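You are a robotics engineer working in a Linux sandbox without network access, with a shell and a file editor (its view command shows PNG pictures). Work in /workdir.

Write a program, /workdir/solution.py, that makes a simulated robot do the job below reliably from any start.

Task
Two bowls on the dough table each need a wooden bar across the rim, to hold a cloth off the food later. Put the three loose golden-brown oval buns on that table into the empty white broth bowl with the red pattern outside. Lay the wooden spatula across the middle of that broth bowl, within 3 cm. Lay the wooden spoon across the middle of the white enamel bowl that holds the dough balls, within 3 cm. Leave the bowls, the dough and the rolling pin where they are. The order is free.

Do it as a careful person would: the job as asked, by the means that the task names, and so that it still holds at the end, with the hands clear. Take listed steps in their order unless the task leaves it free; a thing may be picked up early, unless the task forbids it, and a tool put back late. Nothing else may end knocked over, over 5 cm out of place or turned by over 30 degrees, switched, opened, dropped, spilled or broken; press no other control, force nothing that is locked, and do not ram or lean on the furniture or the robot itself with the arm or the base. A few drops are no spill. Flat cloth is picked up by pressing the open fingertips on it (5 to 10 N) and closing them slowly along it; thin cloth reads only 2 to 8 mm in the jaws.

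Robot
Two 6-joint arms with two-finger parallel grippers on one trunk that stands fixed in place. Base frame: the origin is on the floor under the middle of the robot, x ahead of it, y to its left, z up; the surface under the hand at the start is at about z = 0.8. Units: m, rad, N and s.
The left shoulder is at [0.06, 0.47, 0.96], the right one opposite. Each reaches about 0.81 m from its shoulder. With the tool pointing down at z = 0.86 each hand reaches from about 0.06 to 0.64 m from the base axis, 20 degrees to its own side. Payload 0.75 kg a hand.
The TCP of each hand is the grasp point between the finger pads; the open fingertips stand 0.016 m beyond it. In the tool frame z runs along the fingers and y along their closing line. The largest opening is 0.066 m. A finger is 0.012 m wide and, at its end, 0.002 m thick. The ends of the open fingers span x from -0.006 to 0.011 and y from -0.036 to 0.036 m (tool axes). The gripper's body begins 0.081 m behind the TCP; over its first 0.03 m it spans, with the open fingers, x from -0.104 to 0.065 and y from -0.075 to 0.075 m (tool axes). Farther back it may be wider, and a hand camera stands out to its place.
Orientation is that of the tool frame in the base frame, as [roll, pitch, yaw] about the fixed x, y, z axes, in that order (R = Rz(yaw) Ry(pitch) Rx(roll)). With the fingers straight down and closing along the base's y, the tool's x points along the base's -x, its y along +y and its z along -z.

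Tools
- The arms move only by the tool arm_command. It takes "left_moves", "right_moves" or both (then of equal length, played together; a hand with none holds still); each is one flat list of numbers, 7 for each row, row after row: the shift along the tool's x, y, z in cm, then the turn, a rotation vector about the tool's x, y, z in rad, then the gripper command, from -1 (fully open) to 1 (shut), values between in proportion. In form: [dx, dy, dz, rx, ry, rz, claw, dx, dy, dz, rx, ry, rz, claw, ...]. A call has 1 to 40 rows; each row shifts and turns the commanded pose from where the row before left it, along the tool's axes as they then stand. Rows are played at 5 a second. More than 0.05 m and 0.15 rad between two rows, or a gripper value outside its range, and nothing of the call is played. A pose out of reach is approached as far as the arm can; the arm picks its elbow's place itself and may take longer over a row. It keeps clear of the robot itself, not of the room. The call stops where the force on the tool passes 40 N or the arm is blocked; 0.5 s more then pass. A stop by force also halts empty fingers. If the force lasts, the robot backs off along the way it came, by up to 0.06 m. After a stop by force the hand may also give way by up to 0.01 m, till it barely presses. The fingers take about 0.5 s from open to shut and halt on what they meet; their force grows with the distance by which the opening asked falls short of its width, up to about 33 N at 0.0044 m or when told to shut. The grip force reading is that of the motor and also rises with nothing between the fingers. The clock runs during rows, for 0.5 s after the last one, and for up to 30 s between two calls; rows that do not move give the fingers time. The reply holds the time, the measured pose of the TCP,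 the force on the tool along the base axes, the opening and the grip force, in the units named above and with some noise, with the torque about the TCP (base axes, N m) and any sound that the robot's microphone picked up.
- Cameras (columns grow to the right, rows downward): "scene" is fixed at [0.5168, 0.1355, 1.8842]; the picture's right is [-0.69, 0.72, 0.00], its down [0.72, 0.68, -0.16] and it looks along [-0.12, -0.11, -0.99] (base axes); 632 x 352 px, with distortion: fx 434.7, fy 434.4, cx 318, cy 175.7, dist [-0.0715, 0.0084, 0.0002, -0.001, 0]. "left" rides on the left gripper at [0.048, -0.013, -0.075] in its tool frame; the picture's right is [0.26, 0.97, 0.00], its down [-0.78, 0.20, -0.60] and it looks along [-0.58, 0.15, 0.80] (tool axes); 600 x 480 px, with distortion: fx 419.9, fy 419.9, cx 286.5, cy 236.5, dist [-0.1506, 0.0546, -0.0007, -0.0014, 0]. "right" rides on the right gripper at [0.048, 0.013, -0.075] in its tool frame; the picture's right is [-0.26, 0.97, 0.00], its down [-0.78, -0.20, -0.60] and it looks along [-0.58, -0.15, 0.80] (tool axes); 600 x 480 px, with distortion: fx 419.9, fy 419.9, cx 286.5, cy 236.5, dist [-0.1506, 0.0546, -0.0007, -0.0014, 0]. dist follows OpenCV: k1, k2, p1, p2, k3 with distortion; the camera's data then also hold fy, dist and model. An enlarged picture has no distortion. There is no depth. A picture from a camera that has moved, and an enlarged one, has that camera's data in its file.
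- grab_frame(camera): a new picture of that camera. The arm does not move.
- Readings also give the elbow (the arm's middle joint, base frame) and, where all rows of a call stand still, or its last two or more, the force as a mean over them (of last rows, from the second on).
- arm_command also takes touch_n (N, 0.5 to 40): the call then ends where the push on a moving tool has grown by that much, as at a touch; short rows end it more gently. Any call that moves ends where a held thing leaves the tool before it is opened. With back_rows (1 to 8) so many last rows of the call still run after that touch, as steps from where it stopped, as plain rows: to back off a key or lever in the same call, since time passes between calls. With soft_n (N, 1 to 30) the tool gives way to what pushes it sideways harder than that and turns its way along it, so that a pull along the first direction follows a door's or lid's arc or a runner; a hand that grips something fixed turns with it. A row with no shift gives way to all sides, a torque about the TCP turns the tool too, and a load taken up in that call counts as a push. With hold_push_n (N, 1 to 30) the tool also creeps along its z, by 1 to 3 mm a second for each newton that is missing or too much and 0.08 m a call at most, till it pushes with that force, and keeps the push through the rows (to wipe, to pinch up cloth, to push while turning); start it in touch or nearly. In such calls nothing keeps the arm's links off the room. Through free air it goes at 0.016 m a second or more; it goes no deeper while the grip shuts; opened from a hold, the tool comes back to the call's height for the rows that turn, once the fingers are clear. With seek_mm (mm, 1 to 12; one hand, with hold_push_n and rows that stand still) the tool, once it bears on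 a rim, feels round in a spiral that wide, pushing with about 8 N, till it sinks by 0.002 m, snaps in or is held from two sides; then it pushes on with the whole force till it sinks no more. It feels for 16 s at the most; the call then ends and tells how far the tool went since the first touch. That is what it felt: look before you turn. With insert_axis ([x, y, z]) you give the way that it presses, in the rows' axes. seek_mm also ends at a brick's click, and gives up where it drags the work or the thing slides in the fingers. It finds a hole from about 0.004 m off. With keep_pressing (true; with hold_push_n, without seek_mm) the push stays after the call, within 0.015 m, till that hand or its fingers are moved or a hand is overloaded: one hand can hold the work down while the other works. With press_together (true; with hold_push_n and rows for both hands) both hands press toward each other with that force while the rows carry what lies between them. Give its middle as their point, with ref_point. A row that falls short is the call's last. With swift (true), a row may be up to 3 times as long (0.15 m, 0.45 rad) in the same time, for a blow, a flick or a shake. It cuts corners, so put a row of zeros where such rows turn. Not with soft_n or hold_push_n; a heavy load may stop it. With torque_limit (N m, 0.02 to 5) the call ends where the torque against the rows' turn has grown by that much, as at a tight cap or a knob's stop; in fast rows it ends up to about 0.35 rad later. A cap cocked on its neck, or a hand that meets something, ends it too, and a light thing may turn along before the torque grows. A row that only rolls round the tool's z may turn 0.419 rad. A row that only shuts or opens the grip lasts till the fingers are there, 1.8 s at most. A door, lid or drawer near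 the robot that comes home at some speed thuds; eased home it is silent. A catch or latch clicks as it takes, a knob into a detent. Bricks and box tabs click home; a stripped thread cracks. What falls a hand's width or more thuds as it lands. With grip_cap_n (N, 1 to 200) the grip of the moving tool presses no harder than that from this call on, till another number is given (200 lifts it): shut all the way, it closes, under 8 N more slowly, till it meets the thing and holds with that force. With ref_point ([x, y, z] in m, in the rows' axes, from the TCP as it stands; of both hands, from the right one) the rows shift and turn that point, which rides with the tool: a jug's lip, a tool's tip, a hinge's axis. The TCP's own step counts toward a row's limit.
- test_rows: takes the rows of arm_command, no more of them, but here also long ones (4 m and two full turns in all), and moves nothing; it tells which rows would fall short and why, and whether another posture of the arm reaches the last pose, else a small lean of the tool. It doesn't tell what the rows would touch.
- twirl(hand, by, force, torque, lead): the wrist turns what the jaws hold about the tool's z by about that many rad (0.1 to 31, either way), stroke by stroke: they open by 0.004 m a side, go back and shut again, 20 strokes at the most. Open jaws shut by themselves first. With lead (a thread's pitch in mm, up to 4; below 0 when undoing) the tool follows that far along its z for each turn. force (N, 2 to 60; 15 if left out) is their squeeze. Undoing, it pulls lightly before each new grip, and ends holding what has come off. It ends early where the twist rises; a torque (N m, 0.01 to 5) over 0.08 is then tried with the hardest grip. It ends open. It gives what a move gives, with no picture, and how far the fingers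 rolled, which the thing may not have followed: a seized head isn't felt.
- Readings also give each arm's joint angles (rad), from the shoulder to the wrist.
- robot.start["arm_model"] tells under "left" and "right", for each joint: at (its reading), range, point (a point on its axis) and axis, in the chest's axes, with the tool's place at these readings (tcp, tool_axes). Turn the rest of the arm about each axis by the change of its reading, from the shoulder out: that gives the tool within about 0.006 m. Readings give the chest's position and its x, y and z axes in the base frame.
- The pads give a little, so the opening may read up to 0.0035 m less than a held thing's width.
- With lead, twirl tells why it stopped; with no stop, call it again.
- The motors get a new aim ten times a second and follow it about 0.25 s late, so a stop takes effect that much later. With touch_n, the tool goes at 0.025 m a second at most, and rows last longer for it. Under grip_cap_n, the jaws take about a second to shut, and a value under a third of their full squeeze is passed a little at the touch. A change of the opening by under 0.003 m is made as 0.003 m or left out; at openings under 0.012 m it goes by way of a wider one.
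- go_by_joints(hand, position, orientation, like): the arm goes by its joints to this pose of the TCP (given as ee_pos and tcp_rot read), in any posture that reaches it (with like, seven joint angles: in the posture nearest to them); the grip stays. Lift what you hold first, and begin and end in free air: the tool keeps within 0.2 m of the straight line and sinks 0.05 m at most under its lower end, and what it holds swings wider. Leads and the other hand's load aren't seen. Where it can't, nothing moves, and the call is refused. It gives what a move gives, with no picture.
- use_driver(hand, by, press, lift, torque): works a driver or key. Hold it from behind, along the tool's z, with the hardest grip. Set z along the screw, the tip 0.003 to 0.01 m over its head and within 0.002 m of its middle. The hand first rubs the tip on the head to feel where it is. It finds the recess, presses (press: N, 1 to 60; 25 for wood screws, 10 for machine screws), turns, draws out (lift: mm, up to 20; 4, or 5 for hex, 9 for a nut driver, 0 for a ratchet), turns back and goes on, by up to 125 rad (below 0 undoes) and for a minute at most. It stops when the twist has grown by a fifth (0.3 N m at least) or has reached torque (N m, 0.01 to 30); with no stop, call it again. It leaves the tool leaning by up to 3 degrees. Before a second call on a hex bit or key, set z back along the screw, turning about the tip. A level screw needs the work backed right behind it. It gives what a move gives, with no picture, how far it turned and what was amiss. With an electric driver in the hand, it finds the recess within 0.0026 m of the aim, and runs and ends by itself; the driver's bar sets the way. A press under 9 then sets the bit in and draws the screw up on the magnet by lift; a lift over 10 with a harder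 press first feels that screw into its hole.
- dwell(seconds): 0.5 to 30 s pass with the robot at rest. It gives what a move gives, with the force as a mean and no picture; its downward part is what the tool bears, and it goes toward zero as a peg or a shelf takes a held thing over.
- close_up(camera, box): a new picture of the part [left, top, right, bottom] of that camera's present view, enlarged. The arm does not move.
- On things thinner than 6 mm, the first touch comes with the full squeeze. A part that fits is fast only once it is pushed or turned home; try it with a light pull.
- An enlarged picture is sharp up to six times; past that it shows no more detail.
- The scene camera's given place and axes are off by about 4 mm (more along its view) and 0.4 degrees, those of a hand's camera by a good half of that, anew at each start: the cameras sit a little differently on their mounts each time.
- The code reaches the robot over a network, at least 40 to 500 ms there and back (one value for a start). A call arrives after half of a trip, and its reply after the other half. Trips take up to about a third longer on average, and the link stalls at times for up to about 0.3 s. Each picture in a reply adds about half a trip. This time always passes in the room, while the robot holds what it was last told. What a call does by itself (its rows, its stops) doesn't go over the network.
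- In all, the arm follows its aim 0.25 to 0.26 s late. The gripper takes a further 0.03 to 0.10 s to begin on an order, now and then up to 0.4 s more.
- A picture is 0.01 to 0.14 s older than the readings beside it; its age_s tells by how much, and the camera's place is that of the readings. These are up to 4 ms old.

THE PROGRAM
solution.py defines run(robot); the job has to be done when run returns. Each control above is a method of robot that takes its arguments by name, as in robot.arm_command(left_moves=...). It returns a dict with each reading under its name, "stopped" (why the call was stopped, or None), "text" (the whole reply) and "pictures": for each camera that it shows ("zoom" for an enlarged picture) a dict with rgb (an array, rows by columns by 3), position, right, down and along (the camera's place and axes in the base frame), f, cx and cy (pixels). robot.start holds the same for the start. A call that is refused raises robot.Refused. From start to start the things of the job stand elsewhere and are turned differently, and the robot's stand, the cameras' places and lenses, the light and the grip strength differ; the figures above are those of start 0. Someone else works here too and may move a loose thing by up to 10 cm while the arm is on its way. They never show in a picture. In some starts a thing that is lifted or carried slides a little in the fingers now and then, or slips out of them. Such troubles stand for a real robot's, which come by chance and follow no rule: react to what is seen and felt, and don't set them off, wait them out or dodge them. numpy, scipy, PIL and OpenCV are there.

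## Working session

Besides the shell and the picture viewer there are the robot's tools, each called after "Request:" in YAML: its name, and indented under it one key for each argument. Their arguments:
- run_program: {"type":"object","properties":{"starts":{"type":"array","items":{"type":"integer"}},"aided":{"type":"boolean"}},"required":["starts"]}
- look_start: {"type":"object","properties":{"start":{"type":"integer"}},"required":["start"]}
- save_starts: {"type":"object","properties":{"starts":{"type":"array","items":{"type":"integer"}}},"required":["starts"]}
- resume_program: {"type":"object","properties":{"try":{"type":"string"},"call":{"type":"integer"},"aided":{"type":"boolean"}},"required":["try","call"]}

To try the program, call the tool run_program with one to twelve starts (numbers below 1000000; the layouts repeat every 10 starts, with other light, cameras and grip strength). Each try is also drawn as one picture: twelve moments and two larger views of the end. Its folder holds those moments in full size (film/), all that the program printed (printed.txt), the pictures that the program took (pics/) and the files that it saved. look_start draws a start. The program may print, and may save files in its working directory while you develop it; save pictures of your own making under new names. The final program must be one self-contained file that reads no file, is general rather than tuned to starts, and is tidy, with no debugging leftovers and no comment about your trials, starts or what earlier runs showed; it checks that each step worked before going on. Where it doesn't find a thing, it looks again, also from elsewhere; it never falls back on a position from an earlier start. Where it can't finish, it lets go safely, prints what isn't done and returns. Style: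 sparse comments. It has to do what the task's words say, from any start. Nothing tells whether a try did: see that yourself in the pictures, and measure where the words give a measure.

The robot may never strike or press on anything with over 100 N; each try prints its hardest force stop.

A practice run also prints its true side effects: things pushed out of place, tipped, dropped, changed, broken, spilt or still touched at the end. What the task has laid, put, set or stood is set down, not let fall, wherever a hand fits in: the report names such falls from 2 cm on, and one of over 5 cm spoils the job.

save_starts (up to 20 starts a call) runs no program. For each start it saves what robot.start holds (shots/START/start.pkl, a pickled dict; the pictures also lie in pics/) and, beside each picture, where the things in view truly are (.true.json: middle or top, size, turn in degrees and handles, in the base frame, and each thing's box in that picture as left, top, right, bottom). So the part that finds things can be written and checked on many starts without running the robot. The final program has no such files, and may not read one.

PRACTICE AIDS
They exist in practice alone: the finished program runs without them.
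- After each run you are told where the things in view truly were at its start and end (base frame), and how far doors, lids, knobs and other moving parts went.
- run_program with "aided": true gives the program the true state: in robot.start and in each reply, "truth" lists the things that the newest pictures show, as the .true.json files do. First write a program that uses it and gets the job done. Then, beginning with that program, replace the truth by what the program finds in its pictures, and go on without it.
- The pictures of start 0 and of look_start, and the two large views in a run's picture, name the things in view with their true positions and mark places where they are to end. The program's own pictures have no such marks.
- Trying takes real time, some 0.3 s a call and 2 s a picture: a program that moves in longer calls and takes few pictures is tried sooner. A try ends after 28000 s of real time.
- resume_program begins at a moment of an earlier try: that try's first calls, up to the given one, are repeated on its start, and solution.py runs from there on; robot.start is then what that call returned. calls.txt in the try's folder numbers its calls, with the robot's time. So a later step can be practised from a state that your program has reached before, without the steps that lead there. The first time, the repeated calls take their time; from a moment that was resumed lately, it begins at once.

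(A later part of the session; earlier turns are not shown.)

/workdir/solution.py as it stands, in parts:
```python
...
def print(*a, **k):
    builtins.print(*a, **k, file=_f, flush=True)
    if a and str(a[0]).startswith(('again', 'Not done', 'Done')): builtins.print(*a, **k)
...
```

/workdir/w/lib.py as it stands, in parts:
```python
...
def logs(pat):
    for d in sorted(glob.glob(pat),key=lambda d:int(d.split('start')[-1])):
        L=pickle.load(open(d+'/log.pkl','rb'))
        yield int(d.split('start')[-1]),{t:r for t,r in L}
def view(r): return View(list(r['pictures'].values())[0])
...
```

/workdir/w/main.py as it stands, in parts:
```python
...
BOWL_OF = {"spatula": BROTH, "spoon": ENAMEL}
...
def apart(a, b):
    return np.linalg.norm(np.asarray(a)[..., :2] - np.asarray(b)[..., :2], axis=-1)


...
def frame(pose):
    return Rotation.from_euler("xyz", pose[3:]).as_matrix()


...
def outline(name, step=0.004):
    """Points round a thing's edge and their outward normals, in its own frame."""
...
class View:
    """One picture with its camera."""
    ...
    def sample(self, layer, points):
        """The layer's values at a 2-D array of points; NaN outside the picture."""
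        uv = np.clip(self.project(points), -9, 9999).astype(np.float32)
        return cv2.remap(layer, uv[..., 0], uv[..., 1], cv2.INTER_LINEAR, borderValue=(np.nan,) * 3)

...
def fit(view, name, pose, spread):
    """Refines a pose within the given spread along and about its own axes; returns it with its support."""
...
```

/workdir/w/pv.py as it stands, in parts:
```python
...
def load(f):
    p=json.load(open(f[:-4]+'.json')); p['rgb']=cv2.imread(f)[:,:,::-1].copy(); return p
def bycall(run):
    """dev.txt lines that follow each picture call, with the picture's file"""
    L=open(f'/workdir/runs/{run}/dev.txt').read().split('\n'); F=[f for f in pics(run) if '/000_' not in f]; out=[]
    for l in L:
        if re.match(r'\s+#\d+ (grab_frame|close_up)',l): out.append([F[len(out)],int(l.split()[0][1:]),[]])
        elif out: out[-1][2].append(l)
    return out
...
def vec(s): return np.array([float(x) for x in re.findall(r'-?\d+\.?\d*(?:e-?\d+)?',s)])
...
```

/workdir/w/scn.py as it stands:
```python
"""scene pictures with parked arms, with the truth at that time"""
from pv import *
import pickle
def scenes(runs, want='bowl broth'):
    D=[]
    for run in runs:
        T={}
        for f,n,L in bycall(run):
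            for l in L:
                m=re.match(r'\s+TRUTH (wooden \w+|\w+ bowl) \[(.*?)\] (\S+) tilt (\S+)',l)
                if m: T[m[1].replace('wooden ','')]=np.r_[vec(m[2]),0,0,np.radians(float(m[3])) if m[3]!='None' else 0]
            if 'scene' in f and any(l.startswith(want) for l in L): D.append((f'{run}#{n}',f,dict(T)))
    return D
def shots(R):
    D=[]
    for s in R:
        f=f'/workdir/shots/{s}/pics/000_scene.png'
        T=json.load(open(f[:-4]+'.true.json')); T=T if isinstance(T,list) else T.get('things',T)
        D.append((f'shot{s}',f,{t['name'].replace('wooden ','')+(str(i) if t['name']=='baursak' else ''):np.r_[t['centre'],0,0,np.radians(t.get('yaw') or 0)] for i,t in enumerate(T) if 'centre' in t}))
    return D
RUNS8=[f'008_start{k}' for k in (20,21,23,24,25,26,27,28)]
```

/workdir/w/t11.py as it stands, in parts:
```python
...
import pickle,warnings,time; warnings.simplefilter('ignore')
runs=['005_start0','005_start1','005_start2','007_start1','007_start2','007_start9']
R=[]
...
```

View /tmp/a.png

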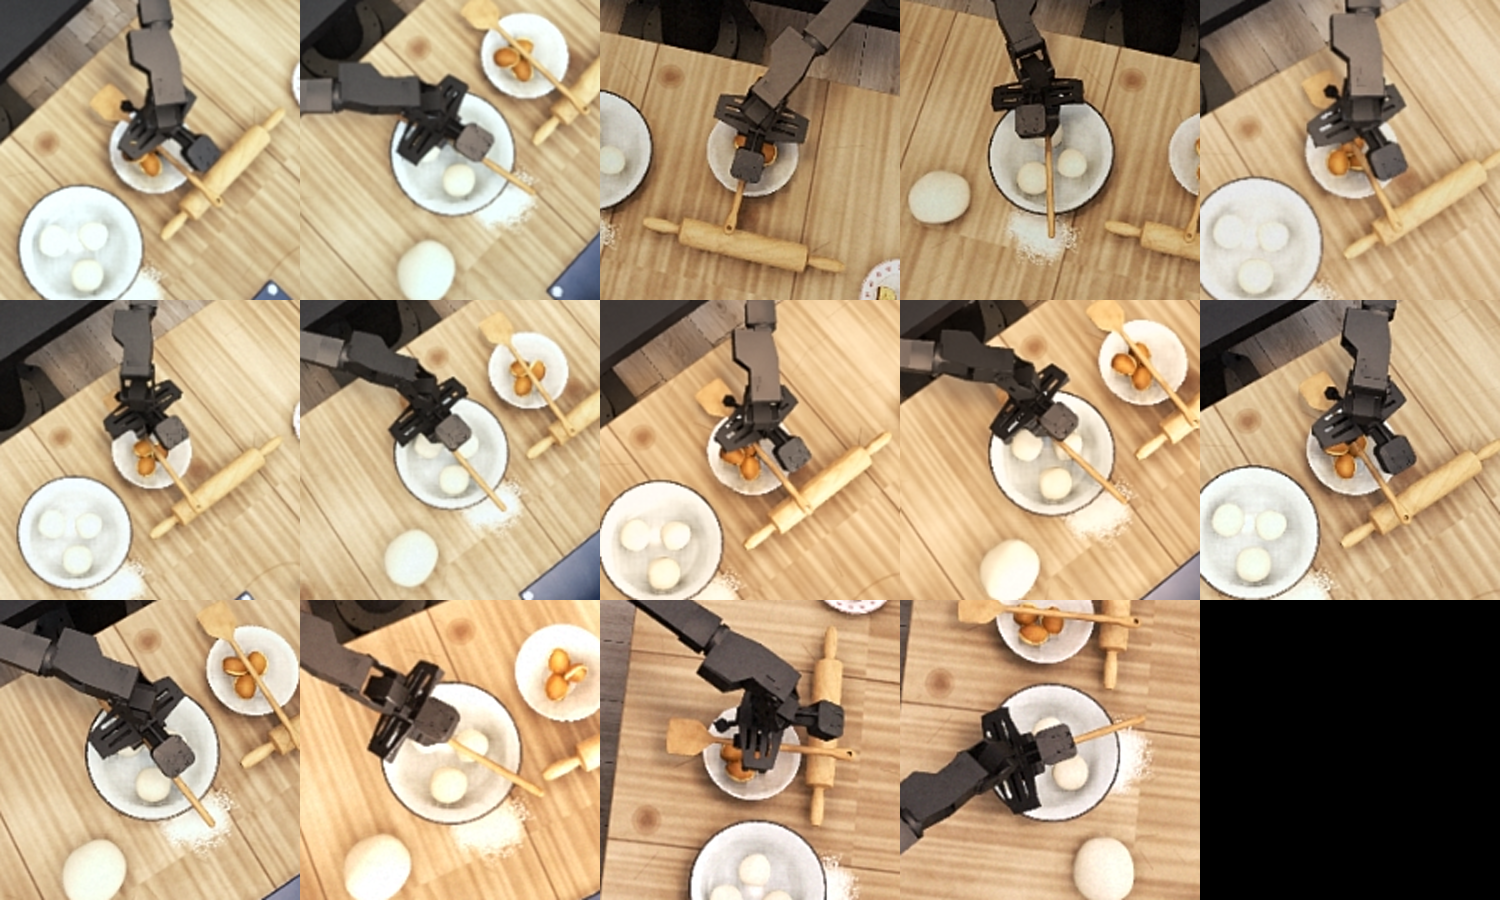

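```bash
cd /workdir/w; cat > t16.py <<'E'
from scn import *
import warnings,time; warnings.simplefilter('ignore')
from multiprocessing import Pool
from main import *
cv2.setNumThreads(1)
def mk(var,hid=0.4):
    def support(view,name,poses,gap=0.0025):
        points,normals=outline(name)
        turns=Rotation.from_euler("xyz",poses[:,3:]).as_matrix().transpose(0,2,1)
        inner,outer=(view.sample(view.rgb,(points+side*gap*normals)@turns+poses[:,None,:3]) for side in(-1,1))
        step=inner-outer
        grain=np.linalg.norm(inner-np.roll(inner,1,axis=1),axis=-1)
        un=(np.linalg.norm(step,axis=-1)-grain)/25
        if var==0: edge=np.maximum((step[...,0]-step[...,2])/20,un)
        if var==1: edge=np.maximum((step[...,1]-step[...,2])/12,un)
        if var==2: edge=(step[...,1]-step[...,2])/10
        if var==3: edge=np.maximum((step[...,1]-step[...,2])/12,un*0.6)
        if var==4: edge=(step[...,1]-step[...,2])/15+np.maximum(un,0)*0.5
        dark=(inner[...,0]<120)&(inner[...,0]-inner[...,2]<30)
        return np.where(dark,hid,np.nan_to_num(np.tanh(edge))).mean(1)
    return support
def finds(runs):
    D=[]; seen=set()
    for run in runs:
        T={}
        for f,n,L in bycall(run):
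            for l in L:
                m=re.match(r'\s+TRUTH (wooden \w+) \[(.*?)\] (\S+) tilt (\S+)',l)
                if m: T[m[1].replace('wooden ','')]=vec(m[2])
                if l.startswith('find'):
                    g=vec(l)[:4]; kind=[k for k in T if apart(T[k],g)<0.04]
                    key=(run,tuple(np.round(g[:3]/0.02)))
                    if key in seen: continue
                    seen.add(key); D.append((f'{run[-2:]}#{n}',f,np.r_[g[:3],0,0,g[3]],kind[0] if kind else None))
    return D
def one(d):
    tag,f,g,kind=d; v=View(load(f)); o=[]
    for var in range(5):
        M.support=mk(var); s={k:M.fit(v,k,g,[0.012,0.006,0,0,0,0.04])[1] for k in BOWL_OF}
        o.append((s[kind],min(s.values()) if s[kind]==max(s.values()) else max(s.values())) if kind else (np.nan,max(s.values())))
    return o
if __name__=='__main__':
    D=finds(RUNS8+['007_start1','007_start2','007_start9'])
    with Pool(2) as p: R=np.array(p.map(one,D))
    np.set_printoptions(precision=2,linewidth=200)
    t=~np.isnan(R[:,0,0])
    for var in range(5): print(var,'true',np.sort(R[t,var,0])[[0,1,2,3,10,20,-1]],'margin',np.sort(R[t,var,0]-R[t,var,1])[[0,1,2,10]],'wrongkind max',R[t,var,1].max().round(2),'false',R[~t,var,1])
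E
time python3 t16.py
```

```text
0 true [0.92 0.92 0.93 0.93 0.96 0.97 1.  ] margin [0.1  0.12 0.13 0.14] wrongkind max 0.87 false [0.66 0.6  0.71 0.7  0.53 0.57 0.38 0.72 0.71 0.65 0.56 0.47 0.38 0.52]
1 true [0.89 0.9  0.91 0.91 0.94 0.96 0.99] margin [0.11 0.11 0.12 0.13] wrongkind max 0.86 false [0.66 0.59 0.71 0.69 0.53 0.57 0.38 0.71 0.7  0.63 0.56 0.46 0.38 0.5 ]
2 true [0.81 0.81 0.83 0.83 0.9  0.96 0.99] margin [0.13 0.16 0.18 0.22] wrongkind max 0.76 false [0.36 0.41 0.34 0.32 0.22 0.16 0.15 0.36 0.34 0.42 0.15 0.22 0.11 0.24]
3 true [0.81 0.84 0.87 0.87 0.92 0.94 0.99] margin [0.12 0.13 0.13 0.16] wrongkind max 0.81 false [0.55 0.52 0.61 0.6  0.45 0.43 0.32 0.62 0.6  0.53 0.42 0.42 0.32 0.44]
4 true [0.85 0.89 0.9  0.9  0.94 0.96 1.  ] margin [0.14 0.15 0.17 0.2 ] wrongkind max 0.78 false [0.52 0.51 0.52 0.48 0.39 0.34 0.26 0.52 0.49 0.5  0.4  0.4  0.28 0.4 ]
real	0m9.305s
user	0m16.473s
sys	0m0.192s
```

```bash
cd /workdir/w; cat > t17.py <<'E'
from t16 import *
from lib import logs
np.set_printoptions(precision=2,linewidth=200)
R=[]
for k,L in logs('../runs/004_*'):
    if not R: print({a:(list(b['pictures']) if isinstance(b,dict) and 'pictures' in b else '') for a,b in L.items()})
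    v=M.View(list(L['scene']['pictures'].values())[0]); T={t['name']:t for t in L['scene']['truth']}
    for n in('spatula','spoon'):
        g=np.r_[T['wooden '+n]['centre'][:2],0.806,0,0,np.pi]; o=[]
        for var in (0,2,4):
            M.support=mk(var); o.append(M.fit(v,n,g,[0.02,0.02,0,0,0,0.02])[1])
        R.append(o)
print(np.array(R).T)
# held utensils
for run in RUNS8:
    B=bycall(run); idx=[i for i,(f,n,L) in enumerate(B) if any(l.startswith('bowl check') for l in L)]
    for i in idx[3:]:
        f,n,L=B[i]; v=M.View(load(f)); c=vec([l for l in L if l.startswith('bowl check')][0])[:3]
        m=[re.match(r'\s+TRUTH wooden (\w+) \[(.*?)\] (\S+) tilt (\S+)',l) for l in L]; m=[x for x in m if x]
        if not m: continue
        m=m[0]; t=vec(m[2]); name=m[1]
        tb=None
        for f2,n2,L2 in B[:i+1]:
            for l in L2:
                if l.strip().startswith('TRUTH '+M.BOWL_OF[name]): tb=vec(l)[:3]
        o=f'{run[-2:]} {name:8}'
        for var,hid in ((2,0.3),(2,.45),(4,0.4),(4,.5)):
            M.support=mk(var,hid); g=np.r_[c[:2],0.903,0,0,np.radians(float(m[3]))+0.04]
            p,s=M.fit(v,name,g,[0.06,0.024,0,0,0,0.1]); e=((p[:3]-c)-(t-tb))@frame(p)
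            o+=f' | {e[0]*1000:+4.0f} {e[1]*1000:+4.0f} {s:.2f}'
        print(o, ((t-tb)[:2]*1000).round())
E
time python3 t17.py
```

```text
{'start': ['scene', 'right', 'left'], 'scene': ['scene'], 'zR': ['zoom'], 'zM': ['zoom'], 'zL': ['zoom'], 'go': [], 'spoon': ['right'], 'spatula': ['left'], 'bun': ['left'], 'broth': ['left'], 'zB': ['zoom']}
[[0.79 0.8  0.8  0.82 0.62 0.7  0.59 0.57 0.68 0.77 0.62 0.53 0.73 0.79 0.59 0.69 0.63 0.67 0.61 0.66 0.7  0.72 0.73 0.73]
 [0.76 0.74 0.79 0.74 0.49 0.7  0.5  0.53 0.63 0.77 0.55 0.74 0.63 0.76 0.44 0.68 0.56 0.76 0.51 0.63 0.62 0.72 0.69 0.71]
 [0.79 0.81 0.8  0.83 0.54 0.73 0.58 0.59 0.74 0.8  0.6  0.68 0.72 0.8  0.55 0.71 0.62 0.75 0.59 0.66 0.7  0.75 0.73 0.75]]
20 spatula  |   +0   -4 0.61 |   -1   -4 0.64 |   -3   -4 0.67 |   -3   -4 0.69 [4. 1.]
20 spoon    |   -3   +0 0.47 |   -0   -4 0.54 |  -44   +8 0.53 |  -44   +8 0.56 [ 3. 17.]
21 spatula  |  +20  +16 0.38 |  +20  +16 0.44 |  +17   -0 0.47 |  +16   -0 0.52 [10. -2.]
21 spoon    |   -1   +0 0.62 |   -1   +0 0.68 |   -1   -0 0.70 |   -0   +0 0.74 [8. 2.]
23 spatula  |   -2   -1 0.49 |   -2   -1 0.52 |   -2   -1 0.58 |   -2   -1 0.60 [ 4. -1.]
24 spatula  |   +7   -3 0.39 |   +7   -3 0.44 |   +5   -3 0.49 |   +5   -3 0.52 [ 8. -5.]
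24 spoon    |   -2   +0 0.55 |   -2   +0 0.60 |   -1   +1 0.63 |   -1   +1 0.67 [3. 2.]
25 spatula  |   +1   -1 0.59 |   +1   -1 0.62 |   -1   -1 0.69 |   -2   -1 0.71 [4. 4.]
25 spoon    |   +0   +2 0.61 |   +0   +2 0.66 |   -0   +1 0.66 |   -0   +1 0.70 [ 4. 19.]
26 spatula  |   +1   -3 0.53 |   +1   -3 0.56 |   +1   -5 0.63 |   +1   -5 0.65 [5. 0.]
26 spoon    |   +1   +2 0.51 |   +0   +1 0.59 |   +1   -1 0.60 |   +1   -1 0.65 [6. 1.]
27 spoon    |  -21   +2 0.55 |  -14   -1 0.58 |  -36   +3 0.64 |  -36   +3 0.65 [-2. 12.]
28 spatula  |   -3   -4 0.59 |   -3   -4 0.62 |   +0   -3 0.69 |   +0   -3 0.71 [7. 1.]
28 spoon    |   -1   +0 0.54 |   -0   +0 0.63 |   -1   +1 0.59 |   -1   +1 0.65 [-1.  6.]
real	0m22.320s
user	0m20.498s
sys	0m1.988s
```

```bash
cd /workdir/w; cat > t17.py <<'E'
from t16 import *
from lib import logs
np.set_printoptions(precision=2,linewidth=200)
R=[]
for k,L in logs('../runs/004_*'):
    T={t['name']:t for t in L['scene']['truth']}
    for n,z in(('spatula','zL'),('spoon','zR')):
        v=M.View(list(L[z]['pictures'].values())[0])
        g=np.r_[T['wooden '+n]['centre'][:2],0.806,0,0,np.pi]; o=[]
        for var in (0,2,4):
            M.support=mk(var); o.append(M.fit(v,n,g,[0.02,0.02,0,0,0,0.02])[1])
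        R.append(o)
print(np.array(R).T)
E
time python3 t17.py
```

```text
[[0.94 0.95 0.96 0.95 0.88 0.96 0.87 0.82 0.93 0.96 0.92 0.94 0.91 0.95 0.89 0.96 0.93 0.95 0.89 0.91 0.94 0.95 0.93 0.94]
 [0.95 0.96 0.97 0.95 0.86 0.96 0.9  0.81 0.9  0.95 0.93 0.95 0.89 0.96 0.89 0.97 0.93 0.96 0.86 0.91 0.94 0.94 0.91 0.94]
 [0.94 0.96 0.97 0.97 0.9  0.97 0.9  0.83 0.93 0.97 0.94 0.96 0.91 0.97 0.89 0.97 0.95 0.96 0.89 0.91 0.95 0.95 0.94 0.95]]
real	0m3.598s
user	0m3.457s
sys	0m0.336s
```

```bash
cd /workdir/w; for s in 23 24 27 28; do echo == $s; grep -n "TRUTH broth\|TRUTH enamel\|^lowered\|^serve plan" ../runs/008_start$s/dev.txt | sed 's/array//g; s/ \+/ /g' | cut -c1-110; done
```

```text
== 23
5: TRUTH broth bowl [0.54, 0.21, 0.836] 7.0 tilt 0 [0.8, 0.873]
9: TRUTH enamel bowl [0.58, -0.01, 0.835] 90.0 tilt 0 [0.8, 0.871]
32:serve plan [ 0.0073 -0.0073 -0.0451] [-15. 10.] cover 0.0
61:lowered None [ 0.0009 -0.0001 -0.0024]
71: TRUTH broth bowl [0.537, 0.209, 0.836] 6.0 tilt 0 [0.8, 0.873]
92:serve plan [-0.008 0.028 -0.0269] [-45. 0.] cover 1.0906819124706757
115:lowered None [ 0.0011 0.0006 -0.0027]
126: TRUTH broth bowl [0.534, 0.212, 0.836] 8.0 tilt 0 [0.8, 0.873]
150:serve plan [ 0.0267 0.0152 -0.0273] [60. 15.] cover 2.0794247091148312
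172:lowered None [ 0.0007 0.001 -0.003 ]
212:lowered True [ 0.0032 0.0005 -0.0001]
241:lowered True [ 0.0003 -0.0016 -0. ]
263:lowered True [ 0.0013 -0.0003 -0.0028]
== 24
5: TRUTH broth bowl [0.55, 0.11, 0.836] 90.0 tilt 0 [0.8, 0.873]
9: TRUTH enamel bowl [0.58, -0.11, 0.835] 90.0 tilt 0 [0.8, 0.871]
31:serve plan [ 0.01 -0.0065 -0.0445] [ 0. 25.] cover 0.0
58:lowered None [ 0.0014 -0.0002 0.0011]
61: TRUTH broth bowl [0.549, 0.11, 0.837] 90.0 tilt 1 [0.799, 0.875]
68: TRUTH broth bowl [0.543, 0.114, 0.836] 88.0 tilt 0 [0.8, 0.873]
89:serve plan [-0.0214 0.0086 -0.0332] [15. 15.] cover 1.0726926567365838
113:lowered None [ 0.001 -0.0005 0.0015]
116: TRUTH broth bowl [0.542, 0.114, 0.837] 88.0 tilt 1 [0.799, 0.875]
125: TRUTH broth bowl [0.54, 0.113, 0.836] 89.0 tilt 0 [0.8, 0.873]
149:serve plan [-0.0086 0.0294 -0.0221] [-30. 15.] cover 2.0421136601848633
169:lowered None [0.003 0.001 0.0023]
180: TRUTH broth bowl [0.538, 0.114, 0.836] 88.0 tilt 0 [0.8, 0.873]
208:lowered True [ 0.0027 -0.0017 0.0011]
231:lowered True [ 0.0012 -0.0013 -0.0021]
267:lowered True [ 0.0066 -0.0016 0.0017]
288:lowered True [ 0.0006 0.0005 -0.0011]
== 27
5: TRUTH broth bowl [0.542, 0.209, 0.836] 180.0 tilt 0 [0.8, 0.873]
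9: TRUTH enamel bowl [0.58, -0.01, 0.835] 90.0 tilt 0 [0.8, 0.871]
31:serve plan [ 0.0072 -0.0073 -0.0451] [-15. 10.] cover 0.0
58:lowered None [ 0.0012 0.0025 -0.0028]
68: TRUTH broth bowl [0.541, 0.209, 0.836] 179.0 tilt 0 [0.8, 0.873]
91:serve plan [-0.028 0.008 -0.0248] [15. 0.] cover 1.1486472920583046
113:lowered None [ 0.0005 -0.0002 -0.0026]
121: TRUTH broth bowl [0.54, 0.21, 0.836] 179.0 tilt 0 [0.8, 0.873]
170:serve plan [-0.008 0.02 -0.0197] [0. 0.] cover 2.27997159711341
190:lowered None [ 0.0053 -0.0013 0.0047]
193: TRUTH broth bowl [0.539, 0.21, 0.836] 179.0 tilt 0 [0.8, 0.873]
295:lowered True [0.0002 0.0013 0.0027]
317:lowered True [0.0034 0.0024 0.0021]
== 28
5: TRUTH broth bowl [0.55, 0.21, 0.836] 90.0 tilt 0 [0.8, 0.873]
9: TRUTH enamel bowl [0.58, -0.01, 0.835] 90.0 tilt 0 [0.8, 0.871]
33:serve plan [ 0.0075 -0.0038 -0.044 ] [0. 5.] cover 0.0
60:lowered None [ 0.0019 -0.0003 -0.0024]
69: TRUTH broth bowl [0.547, 0.212, 0.836] 94.0 tilt 0 [0.8, 0.873]
92:serve plan [-0.028 0.004 -0.0248] [15. 0.] cover 1.10933743693566
113:lowered None [-0.0013 0.0001 -0.0029]
145:serve plan [-0.0078 -0.027 -0.0266] [-75. 10.] cover 2.1400551636260294
169:lowered None [-0. 0.0002 -0.0038]
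205:lowered True [ 0.0012 0.001 -0.0011]
226:lowered False [ 0.0011 -0.0022 -0.004 ]
259:lowered True [0.0027 0.002 0.0013]
276:lowered True [ 0.0013 -0.0013 0.0046]
```

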